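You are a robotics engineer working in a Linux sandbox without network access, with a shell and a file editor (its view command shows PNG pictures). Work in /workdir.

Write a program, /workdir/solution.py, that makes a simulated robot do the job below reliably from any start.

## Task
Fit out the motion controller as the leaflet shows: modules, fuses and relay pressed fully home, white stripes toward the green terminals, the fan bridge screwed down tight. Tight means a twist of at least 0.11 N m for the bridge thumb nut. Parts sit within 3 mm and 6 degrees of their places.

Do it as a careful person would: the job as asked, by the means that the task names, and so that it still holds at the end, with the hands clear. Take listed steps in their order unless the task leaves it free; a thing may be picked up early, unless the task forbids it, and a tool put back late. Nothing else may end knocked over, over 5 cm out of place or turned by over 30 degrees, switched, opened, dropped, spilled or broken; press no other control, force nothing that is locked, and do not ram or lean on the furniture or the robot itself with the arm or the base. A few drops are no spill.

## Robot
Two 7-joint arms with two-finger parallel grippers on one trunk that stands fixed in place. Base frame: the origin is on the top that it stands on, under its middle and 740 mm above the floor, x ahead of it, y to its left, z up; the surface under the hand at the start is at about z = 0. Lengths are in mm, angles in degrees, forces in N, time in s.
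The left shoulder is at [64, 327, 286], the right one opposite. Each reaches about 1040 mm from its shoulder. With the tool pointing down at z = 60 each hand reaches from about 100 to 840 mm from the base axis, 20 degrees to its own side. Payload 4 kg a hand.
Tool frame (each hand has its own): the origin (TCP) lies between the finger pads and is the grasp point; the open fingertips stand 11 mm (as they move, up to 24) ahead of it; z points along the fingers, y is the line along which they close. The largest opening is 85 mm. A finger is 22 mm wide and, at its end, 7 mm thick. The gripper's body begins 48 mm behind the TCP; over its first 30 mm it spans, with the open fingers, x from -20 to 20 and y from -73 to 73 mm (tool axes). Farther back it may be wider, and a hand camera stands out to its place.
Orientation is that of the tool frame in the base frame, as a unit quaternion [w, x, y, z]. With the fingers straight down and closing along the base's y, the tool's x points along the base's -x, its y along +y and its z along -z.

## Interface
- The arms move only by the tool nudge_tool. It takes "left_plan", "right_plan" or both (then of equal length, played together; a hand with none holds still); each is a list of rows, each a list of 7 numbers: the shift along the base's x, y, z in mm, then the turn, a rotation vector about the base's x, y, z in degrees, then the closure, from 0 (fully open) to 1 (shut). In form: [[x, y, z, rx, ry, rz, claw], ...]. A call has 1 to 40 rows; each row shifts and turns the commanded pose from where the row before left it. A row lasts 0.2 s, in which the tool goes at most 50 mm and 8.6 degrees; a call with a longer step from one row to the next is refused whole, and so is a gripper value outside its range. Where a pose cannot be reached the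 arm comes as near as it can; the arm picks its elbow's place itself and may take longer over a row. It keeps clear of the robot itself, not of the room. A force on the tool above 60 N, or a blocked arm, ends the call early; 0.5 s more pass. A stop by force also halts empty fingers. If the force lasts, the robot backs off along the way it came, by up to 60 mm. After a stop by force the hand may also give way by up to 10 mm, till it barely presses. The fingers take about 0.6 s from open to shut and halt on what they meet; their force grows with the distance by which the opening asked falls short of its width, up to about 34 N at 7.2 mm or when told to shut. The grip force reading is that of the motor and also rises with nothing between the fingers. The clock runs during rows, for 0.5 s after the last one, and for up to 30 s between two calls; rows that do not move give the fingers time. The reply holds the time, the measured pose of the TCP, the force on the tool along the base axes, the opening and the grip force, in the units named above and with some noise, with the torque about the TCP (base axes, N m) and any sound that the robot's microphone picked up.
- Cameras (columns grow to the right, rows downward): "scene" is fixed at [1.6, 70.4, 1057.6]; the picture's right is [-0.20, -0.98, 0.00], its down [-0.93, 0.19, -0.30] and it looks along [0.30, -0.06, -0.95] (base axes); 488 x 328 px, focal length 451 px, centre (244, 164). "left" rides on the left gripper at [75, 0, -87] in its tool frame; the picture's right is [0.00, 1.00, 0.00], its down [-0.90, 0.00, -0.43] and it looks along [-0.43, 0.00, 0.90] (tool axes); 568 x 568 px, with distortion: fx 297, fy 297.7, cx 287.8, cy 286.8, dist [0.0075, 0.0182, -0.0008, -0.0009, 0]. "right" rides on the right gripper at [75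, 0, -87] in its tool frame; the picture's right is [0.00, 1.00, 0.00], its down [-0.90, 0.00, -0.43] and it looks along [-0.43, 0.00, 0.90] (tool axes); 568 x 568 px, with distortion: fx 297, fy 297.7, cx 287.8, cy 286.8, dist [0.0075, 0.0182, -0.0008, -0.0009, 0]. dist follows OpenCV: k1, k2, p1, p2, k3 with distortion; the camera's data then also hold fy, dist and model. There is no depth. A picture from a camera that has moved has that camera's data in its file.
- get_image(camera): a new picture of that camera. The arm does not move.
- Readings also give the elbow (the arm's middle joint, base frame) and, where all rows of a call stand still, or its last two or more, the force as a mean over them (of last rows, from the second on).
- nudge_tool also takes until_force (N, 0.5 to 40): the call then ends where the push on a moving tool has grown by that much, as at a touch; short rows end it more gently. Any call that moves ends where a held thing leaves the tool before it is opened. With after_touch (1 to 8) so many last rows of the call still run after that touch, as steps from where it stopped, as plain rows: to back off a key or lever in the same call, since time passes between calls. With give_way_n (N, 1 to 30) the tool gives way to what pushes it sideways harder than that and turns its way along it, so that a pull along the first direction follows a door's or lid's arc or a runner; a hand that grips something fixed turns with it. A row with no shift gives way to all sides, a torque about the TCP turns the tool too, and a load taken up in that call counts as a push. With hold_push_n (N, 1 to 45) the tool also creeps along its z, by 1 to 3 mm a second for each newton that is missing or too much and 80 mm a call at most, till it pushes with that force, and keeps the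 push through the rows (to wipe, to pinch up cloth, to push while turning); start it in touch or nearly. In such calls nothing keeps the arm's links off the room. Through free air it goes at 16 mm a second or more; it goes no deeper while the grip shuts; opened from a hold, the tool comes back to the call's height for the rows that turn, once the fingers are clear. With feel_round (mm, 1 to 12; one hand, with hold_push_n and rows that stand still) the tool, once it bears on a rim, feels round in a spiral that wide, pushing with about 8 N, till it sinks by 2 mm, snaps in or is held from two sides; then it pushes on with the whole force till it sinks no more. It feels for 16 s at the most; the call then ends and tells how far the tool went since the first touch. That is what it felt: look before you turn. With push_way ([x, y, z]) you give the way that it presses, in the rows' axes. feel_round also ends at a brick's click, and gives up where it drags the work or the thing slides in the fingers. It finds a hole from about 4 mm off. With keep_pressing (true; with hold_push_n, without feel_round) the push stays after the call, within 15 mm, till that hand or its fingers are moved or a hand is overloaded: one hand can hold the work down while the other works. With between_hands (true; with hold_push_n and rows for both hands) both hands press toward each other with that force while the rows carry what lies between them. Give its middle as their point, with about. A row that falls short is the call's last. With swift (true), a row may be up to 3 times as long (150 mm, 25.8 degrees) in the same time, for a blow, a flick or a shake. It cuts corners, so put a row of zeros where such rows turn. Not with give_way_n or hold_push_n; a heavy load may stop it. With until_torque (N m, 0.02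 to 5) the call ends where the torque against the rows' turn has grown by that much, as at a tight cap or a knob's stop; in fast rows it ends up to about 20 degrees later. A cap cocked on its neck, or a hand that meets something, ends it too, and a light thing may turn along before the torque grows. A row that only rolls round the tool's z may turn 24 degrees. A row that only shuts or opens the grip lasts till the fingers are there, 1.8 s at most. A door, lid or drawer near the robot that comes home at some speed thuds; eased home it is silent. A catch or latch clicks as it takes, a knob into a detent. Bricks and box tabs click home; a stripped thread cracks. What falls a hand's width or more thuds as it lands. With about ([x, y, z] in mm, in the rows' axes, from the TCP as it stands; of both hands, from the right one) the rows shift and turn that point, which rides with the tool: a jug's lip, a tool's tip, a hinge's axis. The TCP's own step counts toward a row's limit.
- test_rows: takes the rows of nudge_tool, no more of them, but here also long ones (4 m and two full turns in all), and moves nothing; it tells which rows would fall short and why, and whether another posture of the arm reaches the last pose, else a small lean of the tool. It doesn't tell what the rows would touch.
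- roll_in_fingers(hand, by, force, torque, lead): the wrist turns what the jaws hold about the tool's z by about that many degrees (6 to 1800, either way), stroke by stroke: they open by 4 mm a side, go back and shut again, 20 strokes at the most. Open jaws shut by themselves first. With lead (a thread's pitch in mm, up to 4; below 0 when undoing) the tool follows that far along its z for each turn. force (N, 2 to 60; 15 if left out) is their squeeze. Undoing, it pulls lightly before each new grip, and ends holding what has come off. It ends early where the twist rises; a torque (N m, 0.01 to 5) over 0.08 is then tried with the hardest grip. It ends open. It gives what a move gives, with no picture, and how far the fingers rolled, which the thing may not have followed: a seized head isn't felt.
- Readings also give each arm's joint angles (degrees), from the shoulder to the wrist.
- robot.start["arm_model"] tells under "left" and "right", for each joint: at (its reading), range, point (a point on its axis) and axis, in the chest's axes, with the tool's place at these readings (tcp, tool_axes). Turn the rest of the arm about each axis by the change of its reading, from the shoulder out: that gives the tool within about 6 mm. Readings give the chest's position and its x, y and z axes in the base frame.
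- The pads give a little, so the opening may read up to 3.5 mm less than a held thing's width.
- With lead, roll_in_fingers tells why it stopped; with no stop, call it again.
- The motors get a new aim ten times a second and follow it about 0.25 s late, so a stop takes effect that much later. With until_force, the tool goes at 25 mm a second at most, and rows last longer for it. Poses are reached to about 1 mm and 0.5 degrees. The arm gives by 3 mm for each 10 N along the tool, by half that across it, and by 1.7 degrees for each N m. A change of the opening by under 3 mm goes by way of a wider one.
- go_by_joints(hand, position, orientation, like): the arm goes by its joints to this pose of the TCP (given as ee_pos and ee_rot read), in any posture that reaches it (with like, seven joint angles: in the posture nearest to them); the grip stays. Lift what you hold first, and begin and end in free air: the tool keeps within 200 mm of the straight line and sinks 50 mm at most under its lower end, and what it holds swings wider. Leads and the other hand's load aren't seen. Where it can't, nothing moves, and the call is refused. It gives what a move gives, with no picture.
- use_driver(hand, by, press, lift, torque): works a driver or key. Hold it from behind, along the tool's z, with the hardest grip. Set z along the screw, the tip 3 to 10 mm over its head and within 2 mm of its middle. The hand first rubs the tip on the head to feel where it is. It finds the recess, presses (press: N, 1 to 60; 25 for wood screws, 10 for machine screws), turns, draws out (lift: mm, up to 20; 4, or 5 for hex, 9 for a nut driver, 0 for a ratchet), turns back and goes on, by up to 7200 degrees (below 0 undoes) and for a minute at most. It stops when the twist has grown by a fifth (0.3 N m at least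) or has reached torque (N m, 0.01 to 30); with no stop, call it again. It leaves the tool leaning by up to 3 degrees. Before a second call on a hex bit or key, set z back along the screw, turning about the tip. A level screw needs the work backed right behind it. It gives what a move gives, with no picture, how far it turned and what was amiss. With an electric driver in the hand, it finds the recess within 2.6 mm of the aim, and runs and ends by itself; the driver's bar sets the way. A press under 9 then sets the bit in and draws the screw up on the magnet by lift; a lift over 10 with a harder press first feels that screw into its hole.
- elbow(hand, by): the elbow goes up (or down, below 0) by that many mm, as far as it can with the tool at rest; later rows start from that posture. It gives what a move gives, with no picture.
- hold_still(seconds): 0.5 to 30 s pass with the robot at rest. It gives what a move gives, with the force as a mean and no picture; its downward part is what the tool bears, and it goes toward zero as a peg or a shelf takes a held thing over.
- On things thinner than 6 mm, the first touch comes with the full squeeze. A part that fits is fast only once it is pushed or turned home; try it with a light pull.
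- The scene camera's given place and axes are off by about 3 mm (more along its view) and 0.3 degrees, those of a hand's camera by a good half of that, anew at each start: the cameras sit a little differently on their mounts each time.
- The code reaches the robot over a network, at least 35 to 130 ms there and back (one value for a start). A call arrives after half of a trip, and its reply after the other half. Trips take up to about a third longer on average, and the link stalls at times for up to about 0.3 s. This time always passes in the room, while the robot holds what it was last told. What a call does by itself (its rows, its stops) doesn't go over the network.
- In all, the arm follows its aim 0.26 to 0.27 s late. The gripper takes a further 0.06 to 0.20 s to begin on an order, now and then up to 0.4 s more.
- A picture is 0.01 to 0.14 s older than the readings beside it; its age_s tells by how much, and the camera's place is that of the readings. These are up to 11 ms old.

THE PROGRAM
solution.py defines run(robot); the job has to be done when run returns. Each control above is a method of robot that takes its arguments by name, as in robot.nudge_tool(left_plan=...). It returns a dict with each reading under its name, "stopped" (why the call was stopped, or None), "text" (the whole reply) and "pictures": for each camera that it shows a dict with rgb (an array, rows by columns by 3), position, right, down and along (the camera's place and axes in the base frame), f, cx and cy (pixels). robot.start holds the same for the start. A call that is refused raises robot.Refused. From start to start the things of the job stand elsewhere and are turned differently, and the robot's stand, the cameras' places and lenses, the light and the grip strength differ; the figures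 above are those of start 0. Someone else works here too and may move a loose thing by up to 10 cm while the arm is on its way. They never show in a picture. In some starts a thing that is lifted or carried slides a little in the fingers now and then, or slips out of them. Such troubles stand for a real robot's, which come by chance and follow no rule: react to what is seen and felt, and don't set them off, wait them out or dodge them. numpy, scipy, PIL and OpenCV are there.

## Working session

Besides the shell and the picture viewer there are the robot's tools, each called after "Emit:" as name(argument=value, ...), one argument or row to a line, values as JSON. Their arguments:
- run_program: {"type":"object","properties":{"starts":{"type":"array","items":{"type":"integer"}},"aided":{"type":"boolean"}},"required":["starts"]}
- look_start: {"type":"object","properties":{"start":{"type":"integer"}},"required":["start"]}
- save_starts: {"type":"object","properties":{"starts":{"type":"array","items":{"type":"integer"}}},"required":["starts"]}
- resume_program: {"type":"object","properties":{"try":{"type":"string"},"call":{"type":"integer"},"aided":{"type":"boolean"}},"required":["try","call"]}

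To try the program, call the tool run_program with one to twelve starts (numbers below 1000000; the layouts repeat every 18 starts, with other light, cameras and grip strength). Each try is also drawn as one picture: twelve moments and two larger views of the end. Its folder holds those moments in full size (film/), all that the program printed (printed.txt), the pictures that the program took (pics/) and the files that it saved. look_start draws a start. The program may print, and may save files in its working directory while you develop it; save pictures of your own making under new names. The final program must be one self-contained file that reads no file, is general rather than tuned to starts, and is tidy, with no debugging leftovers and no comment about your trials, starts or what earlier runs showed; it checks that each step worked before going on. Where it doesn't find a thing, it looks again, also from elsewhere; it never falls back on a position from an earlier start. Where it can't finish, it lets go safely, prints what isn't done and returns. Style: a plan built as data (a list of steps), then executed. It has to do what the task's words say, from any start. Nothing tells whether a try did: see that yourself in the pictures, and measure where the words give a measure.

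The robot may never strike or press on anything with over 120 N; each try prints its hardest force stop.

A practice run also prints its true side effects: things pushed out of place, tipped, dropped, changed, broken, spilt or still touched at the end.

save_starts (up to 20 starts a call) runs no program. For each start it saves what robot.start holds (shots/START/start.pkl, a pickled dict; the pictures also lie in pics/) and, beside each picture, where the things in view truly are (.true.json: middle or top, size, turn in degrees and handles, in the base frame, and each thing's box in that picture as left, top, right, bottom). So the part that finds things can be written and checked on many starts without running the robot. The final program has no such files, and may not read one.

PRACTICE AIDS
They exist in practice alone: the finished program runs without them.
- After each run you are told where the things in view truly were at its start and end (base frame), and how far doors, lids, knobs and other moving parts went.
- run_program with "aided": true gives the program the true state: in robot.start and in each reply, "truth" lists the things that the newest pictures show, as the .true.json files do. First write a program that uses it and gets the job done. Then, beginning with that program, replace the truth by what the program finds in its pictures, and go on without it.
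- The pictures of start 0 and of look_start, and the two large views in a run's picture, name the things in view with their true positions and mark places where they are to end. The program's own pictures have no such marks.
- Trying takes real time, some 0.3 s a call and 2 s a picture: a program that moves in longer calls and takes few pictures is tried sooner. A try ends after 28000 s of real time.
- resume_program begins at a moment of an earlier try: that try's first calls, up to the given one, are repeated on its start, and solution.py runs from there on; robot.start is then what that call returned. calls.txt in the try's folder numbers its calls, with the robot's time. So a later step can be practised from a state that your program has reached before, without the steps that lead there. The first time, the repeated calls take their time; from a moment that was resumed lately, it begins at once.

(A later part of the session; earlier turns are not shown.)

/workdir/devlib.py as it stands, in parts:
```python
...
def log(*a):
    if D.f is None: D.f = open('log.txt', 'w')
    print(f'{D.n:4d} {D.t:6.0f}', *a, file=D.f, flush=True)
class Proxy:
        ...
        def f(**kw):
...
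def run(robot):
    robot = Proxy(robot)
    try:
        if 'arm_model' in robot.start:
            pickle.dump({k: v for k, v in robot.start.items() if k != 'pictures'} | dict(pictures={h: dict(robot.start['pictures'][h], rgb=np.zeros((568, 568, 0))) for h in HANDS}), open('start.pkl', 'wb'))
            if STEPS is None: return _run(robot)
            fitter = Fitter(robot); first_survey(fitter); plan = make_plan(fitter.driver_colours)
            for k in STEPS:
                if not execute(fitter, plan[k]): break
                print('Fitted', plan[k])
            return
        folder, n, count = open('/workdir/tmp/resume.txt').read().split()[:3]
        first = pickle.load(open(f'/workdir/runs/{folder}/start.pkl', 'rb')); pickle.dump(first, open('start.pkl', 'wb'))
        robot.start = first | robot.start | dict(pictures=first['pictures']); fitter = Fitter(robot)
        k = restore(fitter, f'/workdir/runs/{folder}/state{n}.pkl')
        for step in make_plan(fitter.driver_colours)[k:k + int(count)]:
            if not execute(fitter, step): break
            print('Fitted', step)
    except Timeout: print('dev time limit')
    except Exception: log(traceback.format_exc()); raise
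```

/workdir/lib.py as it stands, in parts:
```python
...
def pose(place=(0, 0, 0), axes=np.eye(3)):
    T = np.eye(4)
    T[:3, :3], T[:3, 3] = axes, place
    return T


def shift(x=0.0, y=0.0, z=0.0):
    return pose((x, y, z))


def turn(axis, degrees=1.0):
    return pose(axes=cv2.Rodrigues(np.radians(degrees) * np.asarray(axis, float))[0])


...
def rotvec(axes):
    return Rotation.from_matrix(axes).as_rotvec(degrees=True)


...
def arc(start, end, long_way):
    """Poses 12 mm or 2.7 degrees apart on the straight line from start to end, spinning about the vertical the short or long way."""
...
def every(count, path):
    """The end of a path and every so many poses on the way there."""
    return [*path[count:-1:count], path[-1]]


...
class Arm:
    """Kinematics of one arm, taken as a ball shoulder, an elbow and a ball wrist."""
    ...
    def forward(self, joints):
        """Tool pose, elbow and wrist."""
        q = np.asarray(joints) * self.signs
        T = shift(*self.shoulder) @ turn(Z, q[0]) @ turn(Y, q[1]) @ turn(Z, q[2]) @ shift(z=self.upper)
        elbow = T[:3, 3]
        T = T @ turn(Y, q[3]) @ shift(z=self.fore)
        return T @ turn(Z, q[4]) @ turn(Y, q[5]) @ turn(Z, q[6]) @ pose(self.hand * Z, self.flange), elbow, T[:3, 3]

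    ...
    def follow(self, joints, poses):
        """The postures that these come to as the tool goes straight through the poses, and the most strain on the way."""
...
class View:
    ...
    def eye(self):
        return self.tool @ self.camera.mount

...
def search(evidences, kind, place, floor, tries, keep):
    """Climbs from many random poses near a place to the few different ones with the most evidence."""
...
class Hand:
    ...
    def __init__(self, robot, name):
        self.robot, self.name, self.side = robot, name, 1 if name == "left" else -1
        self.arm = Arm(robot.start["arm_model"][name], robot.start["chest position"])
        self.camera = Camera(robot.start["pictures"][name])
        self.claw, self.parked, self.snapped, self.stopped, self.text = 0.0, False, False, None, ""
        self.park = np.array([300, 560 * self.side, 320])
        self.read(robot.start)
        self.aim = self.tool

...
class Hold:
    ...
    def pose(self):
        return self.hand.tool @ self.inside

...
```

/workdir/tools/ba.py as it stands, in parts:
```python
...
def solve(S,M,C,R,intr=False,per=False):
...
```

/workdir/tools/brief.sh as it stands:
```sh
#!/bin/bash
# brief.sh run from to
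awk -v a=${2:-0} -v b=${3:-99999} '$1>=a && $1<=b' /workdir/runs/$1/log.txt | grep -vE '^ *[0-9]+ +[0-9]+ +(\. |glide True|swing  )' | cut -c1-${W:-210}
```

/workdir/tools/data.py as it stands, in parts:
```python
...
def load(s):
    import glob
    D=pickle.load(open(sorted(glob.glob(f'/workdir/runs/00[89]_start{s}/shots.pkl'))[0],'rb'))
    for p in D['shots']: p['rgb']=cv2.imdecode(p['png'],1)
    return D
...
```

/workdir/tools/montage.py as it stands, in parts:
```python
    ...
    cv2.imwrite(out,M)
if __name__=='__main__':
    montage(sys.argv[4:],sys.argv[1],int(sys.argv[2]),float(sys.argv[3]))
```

```bash
cd /workdir; ls runs | tail -15; r=$(ls runs | grep 017_ | grep 34); echo $r; tools/brief.sh $r | grep -v "short\|seen \|in hand\|lowered\|release" | awk '$1>=700' | cut -c1-190 | grep -v REFUSED | head -120
```

```text
016_start2
016_start6
016_start9
017_start19
017_start20
017_start21
017_start22
017_start23
017_start25
017_start27
017_start29
017_start30
017_start33
017_start34
017_start35
017_start34
 727   1287 survey 64s ['red', 'purple', 'red', 'purple', 'purple'] [('controller', [229.0, 97.0]), ('module tray', [291.0, 340.0]), ('fan bridge', [328.0, -250.0]), ('fan tray', [297.0, -12
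 727   1287 ===== processor (processor socket) 239 MB real 3127 cpu 358
 739   1325 locate processor q-0.6 a0.34 NONE near [407.  255.1  12. ] T9 yaw-87 | err [-1.  -0.9  2. ] true T0 yaw-80.0 6s
 763   1365 locate processor q-0.6 a0.35 NONE near [407.4 255.2  12.7] T17 yaw-81 | err [-0.6 -0.8  2.7] true T0 yaw-80.0 6s
 787   1409 locate processor q-0.8 a0.30 NONE near [407.9 255.   12.5] T14 yaw-83 | err [-0.1 -1.   2.5] true T0 yaw-80.0 6s
 799   1429 FAIL in advance : it is not where it was
 885   1599 survey 64s ['red', 'purple', 'red', 'purple', 'purple'] [('controller', [229.0, 97.0]), ('module tray', [291.0, 340.0]), ('fan bridge', [331.0, -251.0]), ('fan tray', [298.0, -12
 885   1599 ===== processor (processor socket) 239 MB real 3759 cpu 463
 897   1637 locate processor q-0.6 a0.33 NONE near [406.1 256.2  12.1] T2 yaw-88 | err [-1.9  0.2  2.1] true T0 yaw-80.0 6s
 921   1675 locate processor q-0.8 a0.35 NONE near [407.1 255.1  12.4] T15 yaw-84 | err [-0.9 -0.9  2.4] true T0 yaw-80.0 6s
 945   1713 locate processor q-0.6 a0.31 NONE near [407.7 255.3  12.5] T10 yaw-78 | err [-0.3 -0.7  2.5] true T0 yaw-80.0 5s
 957   1736 FAIL in advance : it is not where it was
1043   1900 survey 62s ['red', 'purple', 'red', 'purple', 'purple'] [('controller', [229.0, 97.0]), ('module tray', [291.0, 339.0]), ('fan bridge', [340.0, -249.0]), ('fan tray', [296.0, -12
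1043   1900 ===== processor (processor socket) 239 MB real 4320 cpu 565
1055   1936 locate processor q-0.6 a0.33 NONE near [407.  255.9  11.7] T6 yaw-77 | err [-1.  -0.1  1.7] true T0 yaw-80.0 6s
1079   1972 locate processor q-0.9 a0.33 NONE near [407.4 255.6  11.2] T6 yaw-82 | err [-0.6 -0.4  1.2] true T0 yaw-80.0 6s
1103   2011 locate processor q-0.8 a0.34 NONE near [406.9 256.7  12.3] T13 yaw-82 | err [-1.1  0.7  2.3] true T0 yaw-80.0 6s
1115   2035 FAIL in advance : it is not where it was
1199   2202 survey 57s ['red', 'purple', 'red', 'purple', 'purple'] [('controller', [229.0, 97.0]), ('module tray', [290.0, 339.0]), ('fan bridge', [328.0, -251.0]), ('fan tray', [298.0, -12
1199   2202 ===== processor (processor socket) 239 MB real 4856 cpu 661
1211   2235 locate processor q2.3 a0.00 [407.6 256.1   9.3] T1 yaw-80 | err [-0.4  0.1 -0.7] true T0 yaw-80.0 6s
1211   2235 leg right last c29+10 tilts 1,0 w12-20 o25.0 grasp [-0.  -0.  35.7] 0s
1236   2288 ===== processor (processor socket) 239 MB real 5038 cpu 673
1248   2301 locate processor q1.9 a0.00 [201.2 114.2  24.3] T1 yaw-148 | err [0.2 0.2 0.3] true T1 yaw-148.0 8s
1248   2301 ===== spacer (first stud) 239 MB real 5072 cpu 683
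1260   2322 locate spacer q2.5 a0.00 [378.3  -5.9  15. ] T0 yaw24 | err [ 0.3  0.1 -0. ] true T0 yaw-99.0 1s
1260   2322 leg right last c15+0 tilts 0,0 w7-14 o19.9 grasp [-0.  -0.  41.2] 0s
1281   2360 ===== spacer (second stud) 239 MB real 5204 cpu 690
1293   2373 locate spacer q2.3 a0.00 [ 391.  -117.2   23. ] T0 yaw73 | err [ 0.  -0.2 -0. ] true T0 yaw-33.0 2s
1293   2373 leg right last c30+8 tilts 0,0 w7-14 o19.9 grasp [-0.  -0.  41.2] 0s
1314   2409 ===== fan bridge (both studs) 239 MB real 5303 cpu 698
1326   2424 locate fan bridge q1.7 a0.00 [ 327.8 -250.1    6.9] T0 yaw175 | err [-0.2 -0.1 -1.1] true T0 yaw-5.0 4s
1326   2424 leg left last c15+1 tilts 0,0 w36-43 o48.6 grasp [-0.  -0.  28.1] 0s
1351   2483 FAIL in advance : the board is not where it was
1433   2643 survey 53s ['red', 'purple', 'red', 'purple', 'purple'] [('controller', [227.0, 99.0]), ('module tray', [289.0, 340.0]), ('fan bridge', [-3.0, -317.0]), ('fan tray', [300.0, -125
1433   2643 ===== fan bridge (both studs) 239 MB real 5823 cpu 761
1437   2666 glide False False [243.4  49.9] [ 69.6  43.8  -0.2  84.6 -25.6  51.2 -83.9]
1437   2666 glide False False [258.2 119.8] [ 69.6  43.8  -0.2  84.6 -25.6  51.2 -83.9]
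1437   2666 glide False False [317.  97.] [ 69.6  43.8  -0.2  84.6 -25.6  51.2 -83.9]
1437   2666 glide False False [295.7  35.8] [ 69.6  43.8  -0.2  84.6 -25.6  51.2 -83.9]
1437   2666 detour [ 69.6  43.8  -0.2  84.6 -25.6  51.2 -83.9] 0s
1437   2666 glide False False [243.4  49.9] [ 69.6  43.8  -0.2  84.6 -25.6  51.2 -83.9]
1437   2666 glide False False [258.2 119.8] [ 69.6  43.8  -0.2  84.6 -25.6  51.2 -83.9]
1437   2666 glide False False [317.  97.] [ 69.6  43.8  -0.2  84.6 -25.6  51.2 -83.9]
1437   2666 glide False False [295.7  35.8] [ 69.6  43.8  -0.2  84.6 -25.6  51.2 -83.9]
1437   2666 detour [ 69.6  43.8  -0.2  84.6 -25.6  51.2 -83.9] 0s
1437   2666 glide False False [243.4  49.9] [ 69.6  43.8  -0.2  84.6 -25.6  51.2 -83.9]
1437   2666 glide False False [258.2 119.8] [ 69.6  43.8  -0.2  84.6 -25.6  51.2 -83.9]
1437   2666 glide False False [317.  97.] [ 69.6  43.8  -0.2  84.6 -25.6  51.2 -83.9]
1437   2666 glide False False [295.7  35.8] [ 69.6  43.8  -0.2  84.6 -25.6  51.2 -83.9]
1438   2670 detour [ 95.6  29.1  13.6  98.4 -23.7  53.5 -97.1] 0s
1438   2670 FAIL in advance : the arm found no way there
1438   2670 ===== fan bridge (both studs) 239 MB real 5856 cpu 764
1442   2674 glide False False [243.6  49.8] [ 74.8  43.7   8.7  84.9 -32.9  53.5 -78.3]
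1442   2674 glide False False [258.4 120. ] [ 74.8  43.7   8.7  84.9 -32.9  53.5 -78.3]
1442   2674 glide False False [317.1  96.8] [ 74.8  43.7   8.7  84.9 -32.9  53.5 -78.3]
1442   2674 glide False False [295.7  36. ] [ 74.8  43.7   8.7  84.9 -32.9  53.5 -78.3]
1442   2674 detour [ 74.8  43.7   8.7  84.9 -32.9  53.5 -78.3] 1s
1442   2674 glide False False [243.6  49.8] [ 74.8  43.7   8.7  84.9 -32.9  53.5 -78.3]
1442   2674 glide False False [258.4 120. ] [ 74.8  43.7   8.7  84.9 -32.9  53.5 -78.3]
1442   2674 glide False False [317.1  96.8] [ 74.8  43.7   8.7  84.9 -32.9  53.5 -78.3]
1442   2674 glide False False [295.7  36. ] [ 74.8  43.7   8.7  84.9 -32.9  53.5 -78.3]
1443   2678 detour [ 92.   28.4  17.   95.3 -14.3  60.  -72. ] 0s
1450   2688 locate fan bridge q0.3 a0.43 NONE near [  -2.5 -317.1    6.9] T161 yaw148 | err [-244.5 -391.1  -43.1] true T0 yaw32.0 4s
1450   2688 glide False False [1000.1  121.1] [ 96.9  59.3 -45.1  65.7  62.   67.8 -88.1]
1450   2688 glide False False [1000.1   91.8] [ 96.9  59.3 -45.1  65.7  62.   67.8 -88.1]
1450   2688 glide False False [1000.1   63.1] [ 96.9  59.3 -45.1  65.7  62.   67.8 -88.1]
1450   2688 glide False False [1000.1   36.1] [ 96.9  59.3 -45.1  65.7  62.   67.8 -88.1]
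1450   2688 detour [ 96.9  59.3 -45.1  65.7  62.   67.8 -88.1] 1s
1450   2688 glide False False [1000.1  121.1] [ 96.9  59.3 -45.1  65.7  62.   67.8 -88.1]
1450   2688 glide False False [1000.1   91.8] [ 96.9  59.3 -45.1  65.7  62.   67.8 -88.1]
1450   2688 glide False False [1000.1   63.1] [ 96.9  59.3 -45.1  65.7  62.   67.8 -88.1]
1450   2688 glide False False [1000.1   36.1] [ 96.9  59.3 -45.1  65.7  62.   67.8 -88.1]
1450   2688 detour [ 96.9  59.3 -45.1  65.7  62.   67.8 -88.1] 1s
1450   2688 glide False False [1000.1  121.1] [ 96.9  59.3 -45.1  65.7  62.   67.8 -88.1]
1450   2688 glide False False [1000.1   91.8] [ 96.9  59.3 -45.1  65.7  62.   67.8 -88.1]
1450   2688 glide False False [1000.1   63.1] [ 96.9  59.3 -45.1  65.7  62.   67.8 -88.1]
1450   2688 glide False False [1000.1   36.1] [ 96.9  59.3 -45.1  65.7  62.   67.8 -88.1]
1450   2688 detour [ 96.9  59.3 -45.1  65.7  62.   67.8 -88.1] 1s
1454   2702 glide False False [1000.1  121.1] [ 96.9  59.3 -45.1  65.7  62.   67.8 -88.1]
1454   2702 glide False False [1000.1   91.8] [ 96.9  59.3 -45.1  65.7  62.   67.8 -88.1]
1454   2702 glide False False [1000.1   63.1] [ 96.9  59.3 -45.1  65.7  62.   67.8 -88.1]
1454   2702 glide False False [1000.1   36.1] [ 96.9  59.3 -45.1  65.7  62.   67.8 -88.1]
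1454   2702 detour [ 96.9  59.3 -45.1  65.7  62.   67.8 -88.1] 1s
1454   2702 glide False False [1000.1  121.1] [ 96.9  59.3 -45.1  65.7  62.   67.8 -88.1]
1454   2702 glide False False [1000.1   91.8] [ 96.9  59.3 -45.1  65.7  62.   67.8 -88.1]
1454   2702 glide False False [1000.1   63.1] [ 96.9  59.3 -45.1  65.7  62.   67.8 -88.1]
1454   2702 glide False False [1000.1   36.1] [ 96.9  59.3 -45.1  65.7  62.   67.8 -88.1]
1454   2702 detour [ 96.9  59.3 -45.1  65.7  62.   67.8 -88.1] 1s
1454   2702 glide False False [1000.1  121.1] [ 96.9  59.3 -45.1  65.7  62.   67.8 -88.1]
1454   2702 glide False False [1000.1   91.8] [ 96.9  59.3 -45.1  65.7  62.   67.8 -88.1]
1454   2702 glide False False [1000.1   63.1] [ 96.9  59.3 -45.1  65.7  62.   67.8 -88.1]
1454   2702 glide False False [1000.1   36.1] [ 96.9  59.3 -45.1  65.7  62.   67.8 -88.1]
1454   2702 detour [ 96.9  59.3 -45.1  65.7  62.   67.8 -88.1] 1s
1455   2702 glide False True [221.6  60. ] [-51.4 -31.7  75.8 138.3  37.7  56.6  71.9]
1457   2714 FAIL in glide : stopped in row 32 (right hand): the arm was blocked (hand on the other arm); the commanded pose is now the measured one
1457   2714 FAIL in advance : stopped in row 32 (right hand): the arm was blocked (hand on the other arm); the commanded pose is now the measured one
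1457   2714 ===== fan bridge (both studs) 239 MB real 5947 cpu 780
1457   2714 glide False False [1000.1  121.1] [ 96.9  59.3 -45.1  65.7  62.   67.8 -88.1]
1457   2714 glide False False [1000.1   91.8] [ 96.9  59.3 -45.1  65.7  62.   67.8 -88.1]
1457   2714 glide False False [1000.1   63.1] [ 96.9  59.3 -45.1  65.7  62.   67.8 -88.1]
1457   2714 glide False False [1000.1   36.1] [ 96.9  59.3 -45.1  65.7  62.   67.8 -88.1]
1457   2714 detour [ 96.9  59.3 -45.1  65.7  62.   67.8 -88.1] 1s
1457   2714 glide False False [1000.1  121.1] [ 96.9  59.3 -45.1  65.7  62.   67.8 -88.1]
1457   2714 glide False False [1000.1   91.8] [ 96.9  59.3 -45.1  65.7  62.   67.8 -88.1]
1457   2714 glide False False [1000.1   63.1] [ 96.9  59.3 -45.1  65.7  62.   67.8 -88.1]
1457   2714 glide False False [1000.1   36.1] [ 96.9  59.3 -45.1  65.7  62.   67.8 -88.1]
1457   2714 detour [ 96.9  59.3 -45.1  65.7  62.   67.8 -88.1] 1s
1457   2714 glide False False [1000.1  121.1] [ 96.9  59.3 -45.1  65.7  62.   67.8 -88.1]
1457   2714 glide False False [1000.1   91.8] [ 96.9  59.3 -45.1  65.7  62.   67.8 -88.1]
1457   2714 glide False False [1000.1   63.1] [ 96.9  59.3 -45.1  65.7  62.   67.8 -88.1]
1457   2714 glide False False [1000.1   36.1] [ 96.9  59.3 -45.1  65.7  62.   67.8 -88.1]
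1457   2714 detour [ 96.9  59.3 -45.1  65.7  62.   67.8 -88.1] 1s
1459   2722 glide False False [3.8 2.3] [-135.8   23.7   30.   138.7  -10.1   39.8   22.3]
1460   2722 glide False False [ 75.1 149.6] [-135.8   23.7   30.   138.7  -10.1   39.8   22.3]
1461   2722 glide False False [ 45.9 121.7] [-135.8   23.7   30.   138.7  -10.1   39.8   22.3]
1462   2722 glide False False [145.5  60.7] [-135.8   23.7   30.   138.7  -10.1   39.8   22.3]
1464   2732 glide False False [1000.1  121.1] [ 96.9  59.3 -45.1  65.7  62.   67.8 -88.1]
1464   2732 glide False False [1000.1   91.8] [ 96.9  59.3 -45.1  65.7  62.   67.8 -88.1]
1464   2732 glide False False [1000.1   63.1] [ 96.9  59.3 -45.1  65.7  62.   67.8 -88.1]
```

```bash
cd /workdir; grep -h "leant\|blocked" runs/0*/log.txt | cut -c1-260 | head -40; grep -l "leant" runs/0*/log.txt
```

```text
 348    640    . nudge r {'until_force': 12} [367.9 -68.   40.5] F [ 0.2 -0.3  1.1] w 19.5 ['the right forearm leant on something, up to 15 N', 'heard: snap', 'stops so far: 1', 'stopped in row 7 (right hand): the arm was blocked; the commanded pose'] 
 349    642    . nudge r {'hold_push_n': 14} [367.9 -68.   40.4] F [-5.7  1.1 12. ] w 19.5 ['the right forearm leant on something, up to 28 N', 'stops so far: 1'] 
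 350    643    . nudge r  [367.8 -68.   40.4] F [0.3 0.2 0.1] w 27.0 ['the right forearm leant on something, up to 30 N', 'stops so far: 1'] 
 351    644    . nudge r  [367.8 -68.   40.4] F [0.  0.3 0.5] w 27.0 ['stops so far: 2', 'stopped in row 1 (right hand): the arm was blocked (forearm on the rob'] 
 351    644 FAIL in withdraw : stopped in row 1 (right hand): the arm was blocked (forearm on the robot's body); the commanded pose is now the measured one
 351    644 FAIL in advance : stopped in row 1 (right hand): the arm was blocked (forearm on the robot's body); the commanded pose is now the measured one
 352    646    . nudge r  [368.1 -68.1  40.2] F [-0.9  0.9  0.5] w 85.1 ['the right forearm leant on something, up to 7 N', 'stops so far: 2'] 
 353    647    . nudge r  [368.2 -68.1  40.2] F [-0.3 -0.5 -0.6] w 85.1 ['stops so far: 3', 'stopped in row 1 (right hand): the arm was blocked (arm near the robot'] 
 353    647 FAIL in swing : stopped in row 1 (right hand): the arm was blocked (arm near the robot's body); the commanded pose is now the measured one
 353    647 FAIL in advance : stopped in row 1 (right hand): the arm was blocked (arm near the robot's body); the commanded pose is now the measured one
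 355    649    . nudge r  [368.1 -68.1  40.2] F [-0.4  0.   0.2] w 85.1 ['stops so far: 4', 'stopped in row 1 (right hand): the arm was blocked (arm near the robot'] 
 355    649 FAIL in glide : stopped in row 1 (right hand): the arm was blocked (arm near the robot's body); the commanded pose is now the measured one
 355    649 FAIL in advance : stopped in row 1 (right hand): the arm was blocked (arm near the robot's body); the commanded pose is now the measured one
 357    651    . nudge r  [368.2 -68.1  40.1] F [-0.4 -0.1 -0.6] w 85.1 ['stops so far: 5', 'stopped in row 1 (right hand): the arm was blocked (arm near the robot'] 
 357    651 FAIL in glide : stopped in row 1 (right hand): the arm was blocked (arm near the robot's body); the commanded pose is now the measured one
 357    651 FAIL in advance : stopped in row 1 (right hand): the arm was blocked (arm near the robot's body); the commanded pose is now the measured one
 359    652    . nudge r  [368.1 -68.1  40.2] F [ 0.8  0.5 -0.4] w 85.1 ['stops so far: 6', 'stopped in row 1 (right hand): the arm was blocked (arm near the robot'] 
 359    652 FAIL in glide : stopped in row 1 (right hand): the arm was blocked (arm near the robot's body); the commanded pose is now the measured one
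 365    662    . nudge r  [368.1 -68.1  40.2] F [0.  0.3 0.2] w 85.1 ['stops so far: 7', 'stopped in row 1 (right hand): the arm was blocked (arm near the robot'] 
 365    662 FAIL in glide : stopped in row 1 (right hand): the arm was blocked (arm near the robot's body); the commanded pose is now the measured one
 371    667    . nudge r  [368.1 -68.1  40.2] F [-0.3 -0.2  0.4] w 85.1 ['stops so far: 8', 'stopped in row 1 (right hand): the arm was blocked (arm near the robot'] 
 371    667 FAIL in glide : stopped in row 1 (right hand): the arm was blocked (arm near the robot's body); the commanded pose is now the measured one
 377    672    . nudge r  [368.1 -68.1  40.1] F [-0.7  0.5 -0.6] w 85.1 ['stops so far: 9', 'stopped in row 1 (right hand): the arm was blocked (arm near the robot'] 
 377    672 FAIL in glide : stopped in row 1 (right hand): the arm was blocked (arm near the robot's body); the commanded pose is now the measured one
 387    687    . go_by r  [ 299.7 -560.   320.1] F [0. 0. 0.] w 85.1 ['the right forearm leant on something, up to 11 N', 'stops so far: 9'] 8s
 348    622    . nudge r {'hold_push_n': 18, 'feel_round': 3} [303.5 -22.9  44.9] F [-0.8 -0.6  0.7] w 19.2 ['right hand out of reach, approached as far as the arm can: row 7 (row ', 'the right tool went since the first touch: [-1.7, -1.1, -4.4]', 'the right f
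 349    624    . nudge r {'hold_push_n': 14} [303.4 -22.8  44.7] F [-2.5 -5.6 12.4] w 19.2 ['the right forearm leant on something, up to 34 N', 'hardest press of base, trunk or arm so far: 34 N'] 
 350    625    . nudge r  [303.6 -22.9  44.9] F [0.6 0.1 0.9] w 27.1 ['the right forearm leant on something, up to 34 N', 'hardest press of base, trunk or arm so far: 34 N'] 
 351    627    . nudge r  [304.3 -23.9 102.6] F [-0.2 -0.1 -0.7] w 27.1 ['the right forearm leant on something, up to 9 N', 'hardest press of base, trunk or arm so far: 34 N'] 
1457   2714    . nudge r  [-171.7 -345.3  181.9] F [-5.1 -3.7 -3.2] w 84.3 ['stops so far: 1', 'stopped in row 32 (right hand): the arm was blocked (hand on the other'] 
1457   2714 FAIL in glide : stopped in row 32 (right hand): the arm was blocked (hand on the other arm); the commanded pose is now the measured one
1457   2714 FAIL in advance : stopped in row 32 (right hand): the arm was blocked (hand on the other arm); the commanded pose is now the measured one
 487    843    . nudge r {'until_force': 12} [306.9  31.1  45.9] F [ 0.8 -0.5  0.8] w 19.1 ['the right forearm leant on something, up to 8 N', 'heard: snap', 'stops so far: 1', 'stopped in row 7 (right hand): the arm was blocked (forearm on the rob'] 
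 488    844    . nudge r {'hold_push_n': 14} [307.   31.2  45.8] F [-3.1 -3.9 12.3] w 19.1 ['the right forearm leant on something, up to 27 N', 'stops so far: 1'] 
 489    846    . nudge r  [307.   31.2  45.8] F [ 1.   0.1 -1.4] w 27.5 ['the right forearm leant on something, up to 27 N', 'stops so far: 1'] 
 490    847    . nudge r  [307.4  30.3  46.5] F [ 0.2 -0.3  0.1] w 27.5 ['the right forearm leant on something, up to 5 N', 'stops so far: 2', 'stopped in row 2 (right hand): the arm was blocked (arm near the robot'] 
 490    847 FAIL in withdraw : stopped in row 2 (right hand): the arm was blocked (arm near the robot's body); the commanded pose is now the measured one
 490    847 FAIL in advance : stopped in row 2 (right hand): the arm was blocked (arm near the robot's body); the commanded pose is now the measured one
 491    849    . nudge r  [307.4  30.1  46.4] F [-0.2 -0.3 -0.8] w 85.2 ['the right forearm leant on something, up to 5 N', 'stops so far: 2'] 
 492    850    . nudge r  [307.   30.2 102.3] F [-0.3  0.4  1.1] w 85.2 ['the right forearm leant on something, up to 13 N', 'stops so far: 2'] 
runs/017_start19/log.txt
runs/017_start30/log.txt
runs/017_start35/log.txt
```

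```bash
cd /workdir; for p in "19 325 349" "30 325 349" "35 465 488"; do set -- $p; echo "== $1"; awk -v a=$2 -v b=$3 '$1>=a && $1<=b' runs/017_start$1/log.txt | grep -v "seen\|  \. nudge r  \[" | cut -c1-230; done; cat tmp/ed.py; cat tools/build.sh
```

```text
== 19
 326    605    . go_by r  [326.6 220.8  76.6] F [0.  0.6 0.6] w 85.6  1s
 326    605 glide True True [0.6 0.1] [-110.   -68.6 -129.5   48.2  -58.2   95.2  -33.3]
 327    605 locate blue fuse q2.3 a0.00 [326.7 290.7   2.5] T87 yaw-150 | err [ 0.7 -0.3 -0.5] true T87 yaw30.0 2s
 327    605 leg right last c48+6 tilts 47,40 w15-22 o27.1 grasp [ 0.  22.1 27.1] 1s
 328    605 short d fall short: row 13 (row 13: the arm would meet the robot's body; short by 18.0 mm and 5.0 degrees; another posture of the arm reaches the last pose)
 328    605 glide False False [ 68.8 130.9] [-110.   -68.6 -129.5   48.2  -58.2   95.2  -33.3]
 331    615    . go_by r  [334.  277.  115.1] F [ 0.8  0.3 -0.3] w 85.6  1s
 331    615 glide True False [0.8 0.1] [-118.9  -56.5 -147.9   79.5  -82.9   72.2  123.5]
 335    620    . nudge r {'until_force': 4} [333.2 277.   25.5] F [ 0.9 -1.4 -0.2] w 27.5  
 337    623    . nudge r {'until_force': 5} [333.4 276.8  34.5] F [-0.2 -0.8 -0.7] w 19.5  
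 339    624 short uld fall short: row 5 (row 5: the arm would meet the robot's body; short by 17.0 mm and 5.0 degrees; another posture of the arm reaches the last pose)
 339    624 glide False False [347.6  93.7] [-119.2  -61.6 -148.5   79.3  -86.3   71.3  128.3]
 340    624 short ld fall short: row 13 (row 13: the arm would meet the robot's body; short by 4.0 mm and 4.0 degrees; another posture of the arm reaches the last pose)
 340    624 glide False True [347.6  93.7] [-119.2  -61.6 -148.5   79.3  -86.3   71.3  128.3]
 341    625 REFUSED go_by_joints it found no way there; nothing moved [270.1 -58.3 295.7] [-30.3  -4.7 -79.  110.4  -4.5  60.7  73.3] from [-119.6  -60.9 -149.3   79.4  -85.3   70.9  127.9]
 342    630    . go_by r  [214.8 -81.6 246.7] F [ 1.4 -0.4 -0.7] w 19.5  5s
 342    630 detour [-34.1 -16.1 -83.6 118.4  -9.3  57.5  80.9] 0s
 344    634 glide True False [1.6 0.3] [ -78.2  -49.4 -127.6  123.7    9.3   15.8   86.9]
 345    636    . nudge r {'until_force': 5} [369.8 -68.8  57.5] F [-0.1 -0.5 -0.1] w 19.5  
 346    636 in hand [ 0.   0.2 -0.  -0.4  0.   1. ] [390.5 -76.3  40.9] T1 yaw69 | err [ 0.5 -0.3 -0.1] true T2 yaw69.0
 348    640    . nudge r {'until_force': 12} [367.9 -68.   40.5] F [ 0.2 -0.3  1.1] w 19.5 ['the right forearm leant on something, up to 15 N', 'heard: snap', 'stops so far: 1', 'stopped in row 7 (right hand): the arm was blocked;
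 348    640 lowered [-0.1  0.9  0.6]
 349    642    . nudge r {'hold_push_n': 14} [367.9 -68.   40.4] F [-5.7  1.1 12. ] w 19.5 ['the right forearm leant on something, up to 28 N', 'stops so far: 1'] 
 349    642 release [-1.1  1.5  0. ]
== 30
 326    578    . nudge l  [321.9 286.3  72. ] F [-0.3  0.7 -0.1] w 85.0  
 327    579    . go_by l  [320.8 285.   72.4] F [-0.2 -0.4  1.1] w 85.0  1s
 327    579 glide True False [0.2 0.2] [  26.8   22.3   22.1  138.5  -22.2   22.2 -105.5]
 328    579 locate blue fuse q2.4 a0.00 [369.  341.4   2.5] T87 yaw32 | err [ 0.   0.4 -0.5] true T87 yaw31.0 2s
 328    579 leg right last c95+14 tilts 57,30 w15-22 o27.1 grasp [ -0.  -19.6  32.1] 1s
 330    586    . nudge l  [300.1 559.5 320.1] F [-0.4 -0.1 -0.4] w 85.0  
 331    587    . go_by l  [300.1 559.6 320.2] F [ 0.1  0.1 -0.4] w 85.0  1s
 331    587 glide True False [0.5 0.2] [ -5.1   3.4  41.8 101.5  -2.5  76.  -12.5]
 334    595    . go_by r  [380.3 323.6 112.6] F [-0.4  0.3  0. ] w 85.1  1s
 334    595 glide True False [0.7 0.2] [ 40.1  64.3  -7.5  63.  -61.7  58.7 116.1]
 338    600    . nudge r {'until_force': 4} [379.3 323.3  22.7] F [-0.3 -0.4 -0.2] w 27.1  
 340    602    . nudge r {'until_force': 5} [379.7 324.4  32.3] F [-0.2  0.8  0.2] w 19.2  
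 343    608 glide True False [1.6 0.3] [106.2  36.7  45.7 131.1  14.5  10.2  96.8]
 344    609    . nudge r {'until_force': 5} [304.9 -22.8  63.1] F [-0.3 -1.  -0.1] w 19.2  
 345    609 in hand [ 0.4  0.2  0.3 -0.1 -0.2  0.3] [323.8 -22.6  40.3] T0 yaw-90 | err [-0.2  0.4 -0.7] true T1 yaw90.0
 347    612    . nudge r {'until_force': 12} [305.4 -22.4  49.9] F [ 1.1 -1.1 -3.5] w 19.2 ['stopped in row 4 (right hand): the force on the tool changed by as muc'] 
 347    612 lowered [ 0.8 -0.2  4. ]
 348    622    . nudge r {'hold_push_n': 18, 'feel_round': 3} [303.5 -22.9  44.9] F [-0.8 -0.6  0.7] w 19.2 ['right hand out of reach, approached as far as the arm can: row 7 (row ', 'the right tool went since the first touch: [-1
 349    624    . nudge r {'hold_push_n': 14} [303.4 -22.8  44.7] F [-2.5 -5.6 12.4] w 19.2 ['the right forearm leant on something, up to 34 N', 'hardest press of base, trunk or arm so far: 34 N'] 
 349    624 release [-0.4  1.4  0.9]
== 35
 466    807    . nudge l  [371.  373.6  72.5] F [-0.2 -1.2  0.5] w 85.2  
 467    808    . go_by l  [370.5 372.8  72.2] F [-0.3  0.7  0.2] w 85.2  1s
 467    808 glide True False [0.7 0.2] [-20.6  26.6 -16.4 129.1  16.7  26.1  50.8]
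 468    808 locate blue fuse q2.4 a0.00 [444.4 387.    2.5] T87 yaw-179 | err [ 0.4 -0.  -0.5] true T87 yaw-180.0 2s
 468    808 leg right last c69+16 tilts 57,30 w15-22 o27.1 grasp [ -0.  -19.6  32.1] 0s
 470    815    . nudge l  [300.8 559.8 319.4] F [ 0.4 -0.4  0.3] w 85.2  
 471    816    . go_by l  [299.8 560.6 320.4] F [ 0.6 -0.7  1. ] w 85.2  1s
 471    816 glide True False [0.7 0.2] [-46.7   4.   -2.9 100.    0.2  76.2  43.9]
 474    824    . go_by r  [444.6 366.5 112.9] F [-0.3  0.2 -0.3] w 85.3  1s
 474    824 glide True True [0.5 0.2] [ 27.5  67.9 -43.8  74.8 139.8  -8.6 -84.3]
 478    829    . nudge r {'until_force': 4} [444.6 366.   22.9] F [ 0.2 -0.5  0.3] w 26.8  
 480    832    . nudge r {'until_force': 5} [444.2 366.2  33. ] F [-0.2 -1.1 -0.1] w 19.1  
 483    837 glide True False [0.8 0.3] [112.6  44.1  54.7 122.1 157.7 -17.9 -49.3]
 484    839    . nudge r {'until_force': 5} [307.2  30.7  64.1] F [0.7 0.  0.1] w 19.1  
 485    839 in hand [ 0.   0.2  0.1 -0.1  0.  -0.2] [326.3  31.3  42.1] T0 yaw-89 | err [0.3 0.3 0.1] true T0 yaw-89.0
 487    843    . nudge r {'until_force': 12} [306.9  31.1  45.9] F [ 0.8 -0.5  0.8] w 19.1 ['the right forearm leant on something, up to 8 N', 'heard: snap', 'stops so far: 1', 'stopped in row 7 (right hand): the arm was blocked (
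 487    843 lowered [-0.6 -0.4 -0. ]
 488    844    . nudge r {'hold_push_n': 14} [307.   31.2  45.8] F [-3.1 -3.9 12.3] w 19.1 ['the right forearm leant on something, up to 27 N', 'stops so far: 1'] 
 488    844 release [-0.5  0.3 -0.1]
def sub(p,old,new,count=1):
    s=open('/workdir/src/'+p).read();assert s.count(old)>=1,(p,old);open('/workdir/src/'+p,'w').write(s.replace(old,new,count))
def between(p,a,b,new):
    s=open('/workdir/src/'+p).read();i=s.index(a);j=s.index(b,i) if b else len(s);open('/workdir/src/'+p,'w').write(s[:i]+new+s[j:])
#!/bin/bash
cd /workdir; cat src/[a-z]_*.py > lib.py
```

```bash
cd /workdir; ls runs/017_start19 runs/017_start19/film | head -60; sed -n 335,348p runs/017_start19/calls.txt | cut -c1-300
```

```text
runs/017_start19:
calls.txt
film
film.png
log.txt
looks.pkl
pics
printed.txt
solution.py
start.pkl
state116.pkl
state152.pkl
state188.pkl
state222.pkl
state248.pkl
state285.pkl
state316.pkl
state351.pkl
state353.pkl
state355.pkl
state452.pkl
state503.pkl
state531.pkl
state560.pkl
state600.pkl
state633.pkl
state662.pkl
state696.pkl
state724.pkl
state760.pkl
state793.pkl
state826.pkl
state83.pkl
state861.pkl
state892.pkl
state928.pkl
state959.pkl

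runs/017_start19/film:
00_0s.png
01_60s.png
02_131s.png
03_235s.png
04_326s.png
05_505s.png
06_701s.png
07_1027s.png
08_1200s.png
09_1477s.png
10_1747s.png
11_2140s.png
335 620.3 s nudge_tool
336 621.3 s nudge_tool
337 622.7 s nudge_tool
338 623.9 s nudge_tool
339 624.1 s test_rows
340 624.2 s test_rows
341 625.2 s nudge_tool
342 630.3 s go_by_joints
343 630.4 s test_rows
344 634.5 s nudge_tool
345 636.3 s nudge_tool
346 636.4 s get_image
347 638.2 s nudge_tool
348 640.1 s nudge_tool
```

```bash
cd /workdir; cat > tmp/t50.py <<'EOF'
import sys,re,glob,pickle;sys.path.insert(0,'/workdir')
from lib import *
np.set_printoptions(suppress=True, linewidth=200, precision=1)
cases=[]
for d in sorted(glob.glob('runs/017_*')):
    st=pickle.load(open(d+'/start.pkl','rb'));arms={h:Arm(st['arm_model'][n],st['chest position']) for h,n in(('l','left'),('r','right'))}
    last={};moves={'l':0,'r':0};h=None
    for l in open(d+'/log.txt'):
        m=re.search(r'\. (nudge|go_by|roll_) (\w)',l)
        if m:
            h=m[2];moves[h]+=m[1]!='go_by'
        m=re.search(r'glide True (True|False) \[.*?\] \[(.*?)\]',l)
        if m:
            j=np.array(m[2].split(),float)
            if h in last and moves[h]==1: cases.append((arms[h],last[h],j,m[1]=='True'))
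            last[h]=j;moves[h]=0
        m=re.search(r'swing \w* ?\[(.*?)\]',l)
        if m: last[h]=np.array(m[1].split(),float);moves[h]=0
print(len(cases));pickle.dump(cases,open('tmp/glides.pkl','wb'))
def jac(arm,joints):
    q=joints*arm.signs;T=shift(*arm.shoulder);P=[];A=[]
    for k,(ax,ln) in enumerate(zip((Z,Y,Z,Y,Z,Y,Z),(0,0,arm.upper,arm.fore,0,0,arm.hand))):
        P.append(T[:3,3]);A.append(T[:3,:3]@ax*arm.signs[k]);T=T@turn(ax,q[k])@shift(z=ln)
    T=T@pose(axes=arm.flange);P,A=np.array(P),np.array(A)
    return T,np.vstack([np.cross(A,T[:3,3]-P).T*np.radians(1),A.T])
def sim(arm,j,line,W,damp,bias=0,pref=None):
    j=j.copy()
    for T in line:
        for _ in range(2):
            C,J=jac(arm,j);e=np.r_[T[:3,3]-C[:3,3],rotvec(T[:3,:3]@C[:3,:3].T)]
            S=np.diag([1/17.45]*3+[.3]*3);Js=S@J*W
            j=j+W*(Js.T@np.linalg.solve(Js@Js.T+damp**2*np.eye(6),S@e))
        if bias:
            N=np.eye(7)-np.linalg.pinv(J)@J;j=j+bias*N@(pref-j)
        j=np.clip(j,arm.limits[:,0]+2,arm.limits[:,1]-2)
    return j
if __name__=='__main__':
  rng=np.random.default_rng(0);sel=[cases[k] for k in rng.choice(len(cases),150,replace=False)]
  lines=[arc(a.forward(j0)[0],a.forward(j1)[0],w) for a,j0,j1,w in sel]
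  def rep(name,f):
    e=np.array([np.linalg.norm(a.forward(f(a,j0,l))[1]-a.forward(j1)[1]) for (a,j0,j1,w),l in zip(sel,lines)]);print(name,np.percentile(e,[25,50,75,90,97]),flush=True)
  rep('follow',lambda a,j,l:a.follow(j[None],every(9,l))[0][0])
  for W in ([1]*7,[.5,.5,.5,1,1,1,1],[2,2,2,1,1,1,1]):
    rep(str(W),lambda a,j,l:sim(a,j,l,np.array(W),.01))
  for b in (.003,.01,.03):
    rep(f'bias0 {b}',lambda a,j,l:sim(a,j,l,np.ones(7),.01,b,a.limits.mean(1)))
EOF
OMP_NUM_THREADS=1 python tmp/t50.py
```

```text
1551
follow [  9.6  22.6  51.8 102.9 160.8]
[1, 1, 1, 1, 1, 1, 1] [ 1.   2.6  5.8 17.7 39.9]
[0.5, 0.5, 0.5, 1, 1, 1, 1] [ 11.1  25.9  59.6  96.1 152.2]
[2, 2, 2, 1, 1, 1, 1] [ 15.3  31.8  65.8 115.8 279.8]
bias0 0.003 [ 0.7  2.  10.2 21.8 43.4]
bias0 0.01 [ 2.9  7.8 21.3 46.8 73.2]
bias0 0.03 [  7.6  17.7  44.5  81.  138.7]
```

```bash
cd /workdir; tools/brief.sh 017_start21 | grep -v "seen \|in hand\|lowered\|release\|glide False\|REFUSED\|short\|detour" | tail -75 | cut -c1-200; grep -n "REFUSED\|short" runs/017_start21/log.txt | awk 'NR%25==10' | cut -c1-260
```

```text
 725   1421 locate purple driver q2.1 a0.00 [421.6 289.3   9.5] T108 yaw-177 | err [-0.4  0.3 -0.5] true T109 yaw-177.0 3s
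 725   1421 leg left to [423.  288.7   1.9] c80+6 tilts 38,58 w11-18 o23.1 grasp [ 0.  20.2 18.4] 1s
 741   1452 ===== purple driver (axis 5 socket) 239 MB real 3477 cpu 421
 752   1466 locate purple driver q2.4 a0.00 [424.5 287.1  11.1] T0 yaw-180 | err [0.5 0.1 0.1] true T0 yaw180.0 3s
 752   1466 leg left last c22+4 tilts 0,0 w8-15 o20.9 grasp [-0.   0.  36.2] 0s
 774   1502 ===== blue fuse (15 A socket) 239 MB real 3581 cpu 429
 786   1519 locate blue fuse q2.4 a0.00 [459.2 -22.8   2.5] T87 yaw156 | err [ 0.2  0.2 -0.5] true T87 yaw156.0 2s
 786   1519 leg left to [423.  301.1   2. ] c86+1 tilts 7,7 w15-22 o27.1 grasp [ -0.  -23.4  11.2] 6s
 803   1556 ===== blue fuse (15 A socket) 239 MB real 3672 cpu 441
 816   1573 locate blue fuse q2.4 a0.00 [422.6 291.    2.5] T87 yaw-180 | err [-0.4  0.  -0.5] true T87 yaw-179.0 2s
 816   1573 leg right last c50+12 tilts 57,30 w15-22 o27.1 grasp [ -0.  -19.6  32.1] 0s
 838   1616 ===== yellow fuse (20 A socket) 239 MB real 3788 cpu 449
 849   1634 locate yellow fuse q2.2 a0.00 [281.6 254.    2.5] T87 yaw78 | err [-0.4 -0.  -0.5] true T87 yaw-101.0 2s
 849   1634 locate radio q2.0 a0.00 [318.8 240.9   9.6] T0 yaw-92 | err [-0.2 -0.1 -0.4] true T0 yaw-92.0 3s
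 849   1634 leg left to [285.  361.1   2. ] c114+5 tilts 33,33 w15-22 o27.1 grasp [ -0.  -24.1  10.1] 5s
 868   1675 ===== yellow fuse (20 A socket) 239 MB real 3885 cpu 463
 881   1690 locate yellow fuse q2.2 a0.00 [285.2 351.    2.5] T87 yaw180 | err [ 0.2  0.  -0.5] true T87 yaw0.0 2s
 881   1690 leg right last c54+6 tilts 57,30 w15-22 o27.1 grasp [ -0.  -19.6  32.1] 0s
 905   1733 ===== relay (relay socket) 239 MB real 4005 cpu 471
 917   1747 locate relay q1.6 a0.00 [397.2 -38.5  15.1] T62 yaw87 | err [0.2 0.5 0.1] true T60 yaw86.0 8s
 917   1747 leg right to [420. 303.   0.] c55+15 tilts 2,60 w19-26 o31.8 grasp [12.2  0.  22.2] 4s
 934   1785 ===== relay (relay socket) 263 MB real 4111 cpu 486
 947   1802 locate relay q1.5 a0.00 [418.4 304.7  15.1] T0 yaw-91 | err [ 0.4 -0.3  0.1] true T0 yaw-90.0 4s
 947   1802 leg left last c14+1 tilts 0,0 w19-26 o31.8 grasp [-0.  -0.  39.8] 0s
 977   1845 FAIL in advance : the arm found no way there
 977   1845 ===== relay (relay socket) 263 MB real 4220 cpu 495
 990   1862 locate relay q1.1 a0.00 [418.3 304.5  15.1] T0 yaw-89 | err [-0.7  0.5  0.1] true T0 yaw-90.0 3s
 990   1862 leg left last c11+1 tilts 0,0 w19-26 o31.8 grasp [-0.   0.  39.8] 0s
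1010   1905 ===== radio (radio socket) 263 MB real 4338 cpu 503
1022   1920 locate radio q2.0 a0.00 [319.1 240.8   9.6] T0 yaw-92 | err [ 0.1 -0.2 -0.4] true T0 yaw-92.0 3s
1022   1920 leg left last c17+4 tilts 0,0 w12-20 o25.0 grasp [-0.  -0.  35.7] 0s
1042   1957 ===== processor (processor socket) 263 MB real 4447 cpu 511
1054   1972 locate processor q2.3 a0.00 [220.9  65.3  12.8] T21 yaw142 | err [-0.1  0.3 -0.2] true T21 yaw142.0 7s
1054   1972 leg left to [282. 291.   0.] c51+3 tilts 1,20 w46-53 o58.4 grasp [-5.8  0.  25.3] 7s
1066   2005 FAIL in glide : it slipped out of the fingers
1068   2008 FAIL in advance : it slipped out of the fingers
1068   2008 ===== processor (processor socket) 263 MB real 4539 cpu 529
1081   2027 locate processor q2.0 a0.00 [277.  259.7   9.5] T180 yaw-24 | err [-0.   0.7 -0.5] true T180 yaw-24.0 6s
1081   2027 leg right to [282. 291.  19.] c7+1 tilts 0,0 w1-33 o38.7 grasp [-0.   0.1 -5.1] 49s
1100   2086 ===== processor (processor socket) 264 MB real 4714 cpu 587
1112   2106 locate processor q1.7 a0.00 [284.  293.4   9.5] T180 yaw150 | err [-0.   0.4 -0.5] true T180 yaw-30.0 5s
1112   2106 leg right to [285. 291.  19.] c4+1 tilts 0,0 w1-28 o33.4 grasp [ 0.   0.1 -5.5] 43s
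1128   2158 ===== processor (processor socket) 264 MB real 4862 cpu 639
1140   2178 locate processor q1.9 a0.00 [284.7 290.5   9.5] T180 yaw-30 | err [-0.3 -0.5 -0.5] true T180 yaw-30.0 4s
1140   2178 leg right to [285. 291.  19.] c4+1 tilts 0,0 w1-28 o33.4 grasp [ 0.   0.1 -5.5] 42s
1156   2230 ===== processor (processor socket) 264 MB real 5018 cpu 688
1168   2249 locate processor q1.8 a0.00 [285.5 290.6   9.5] T180 yaw150 | err [ 0.5 -0.4 -0.5] true T180 yaw-30.0 4s
1168   2249 leg right to [288. 291.  19.] c4+1 tilts 0,0 w1-28 o33.6 grasp [ 0.   0.1 -5.5] 44s
1184   2302 ===== processor (processor socket) 264 MB real 5165 cpu 739
1196   2322 locate processor q1.9 a0.00 [288.1 290.4   9.5] T180 yaw150 | err [ 0.1  0.4 -0.5] true T180 yaw-30.0 5s
1196   2322 leg right to [288. 291.  19.] c3+0 tilts 0,0 w1-28 o33.4 grasp [ 0.   0.1 -5.5] 46s
1212   2374 ===== processor (processor socket) 264 MB real 5310 cpu 794
1224   2394 locate processor q1.9 a0.00 [287.6 290.5   9.5] T180 yaw150 | err [ 0.6  0.5 -0.5] true T180 yaw-30.0 4s
1224   2394 leg right to [288. 291.  19.] c3+1 tilts 0,0 w1-28 o33.4 grasp [ 0.   0.1 -5.5] 48s
1240   2446 ===== processor (processor socket) 264 MB real 5457 cpu 850
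1252   2466 locate processor q1.8 a0.00 [288.4 290.9   9.5] T180 yaw-30 | err [ 0.4 -0.1 -0.5] true T180 yaw-30.0 4s
1252   2466 leg right to [291. 291.  19.] c3+0 tilts 0,0 w1-28 o33.4 grasp [ 0.   0.1 -5.5] 45s
1268   2519 ===== processor (processor socket) 264 MB real 5607 cpu 903
1280   2538 locate processor q1.8 a0.00 [291.5 290.6   9.5] T180 yaw150 | err [ 0.5 -0.4 -0.5] true T180 yaw-30.0 5s
1280   2538 leg right to [294. 291.  19.] c2+0 tilts 0,0 w1-28 o33.3 grasp [ 0.   0.1 -5.5] 47s
1296   2590 ===== processor (processor socket) 264 MB real 5766 cpu 959
1307   2610 locate processor q2.0 a0.00 [293.6 290.6   9.5] T180 yaw-30 | err [ 0.6 -0.4 -0.5] true T180 yaw-30.0 4s
1307   2610 leg right to [294. 291.  19.] c2+0 tilts 0,0 w1-28 o33.4 grasp [ 0.   0.1 -5.5] 41s
1323   2662 ===== processor (processor socket) 264 MB real 5916 cpu 1007
1334   2681 locate processor q1.9 a0.00 [293.5 290.9   9.5] T180 yaw150 | err [ 0.5 -0.1 -0.5] true T180 yaw-30.0 5s
1334   2681 leg right to [294. 291.  19.] c2+0 tilts 0,0 w1-28 o33.4 grasp [ 0.   0.1 -5.5] 45s
1350   2734 ===== processor (processor socket) 264 MB real 6073 cpu 1060
1361   2753 locate processor q2.0 a0.00 [293.4 290.6   9.5] T180 yaw-30 | err [ 0.4 -0.4 -0.5] true T180 yaw-30.0 4s
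1361   2753 leg right to [294. 291.  19.] c2+0 tilts 0,0 w1-28 o33.4 grasp [ 0.   0.1 -5.5] 46s
1377   2806 ===== processor (processor socket) 264 MB real 6233 cpu 1114
1388   2825 locate processor q2.0 a0.00 [294.2 290.9   9.5] T180 yaw-30 | err [ 0.2 -0.1 -0.5] true T180 yaw-30.0 5s
1388   2825 leg right to [294. 291.  19.] c2+0 tilts 0,0 w1-28 o33.5 grasp [ 0.   0.1 -5.5] 49s
1404   2877 ===== processor (processor socket) 264 MB real 6404 cpu 1171
1416   2896 locate processor q1.9 a0.00 [292.8 290.2   9.5] T180 yaw-31 | err [-0.2  0.2 -0.5] true T180 yaw-30.0 4s
1416   2896 leg right to [294. 291.  19.] c2+0 tilts 0,0 w1-28 o33.8 grasp [ 0.   0.1 -5.5] 38s
317: 305    578 REFUSED go_by_joints it found no way there; nothing moved [ 197.  -120.9  136.7] [ -64.2  -43.6 -138.6   94.9    1.3   53.2  -61. ] from [ -74.   -44.3 -137.2   91.4  -15.8   56.2    1.8]
370: 324    626 REFUSED go_by_joints it found no way there; nothing moved [ 163.9 -140.4  113. ] [ -44.1  -62.1 -133.4   96.4   20.8   50.2 -119.1] from [ -70.8  -32.3 -134.7  104.6   10.9   56.6 -103.3]
445: 355    703 REFUSED go_by_joints it found no way there; nothing moved [386.6  80.5 221.1] [ -67.1  -54.9 -108.1  105.8    3.9   53.4  -44. ] from [-78.  -30.9 -97.3 106.9   3.4  66.2  13.7]
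564: 459    935 REFUSED go_by_joints it found no way there; nothing moved [ 191.4 -178.5  197.1] [ -51.5  -47.5 -117.7   91.2  -12.3   51.7  -97.6] from [ -79.5  -57.3 -100.    85.9  -32.5   58.7  -64.8]
784: 613   1233 REFUSED go_by_joints it found no way there; nothing moved [420.1 282.3  63.2] [-117.8  -63.7 -146.5   99.2   18.    62.9 -138.7] from [-30.6  39.8 -50.5  60.8   2.6 117.2 -48.9]
```

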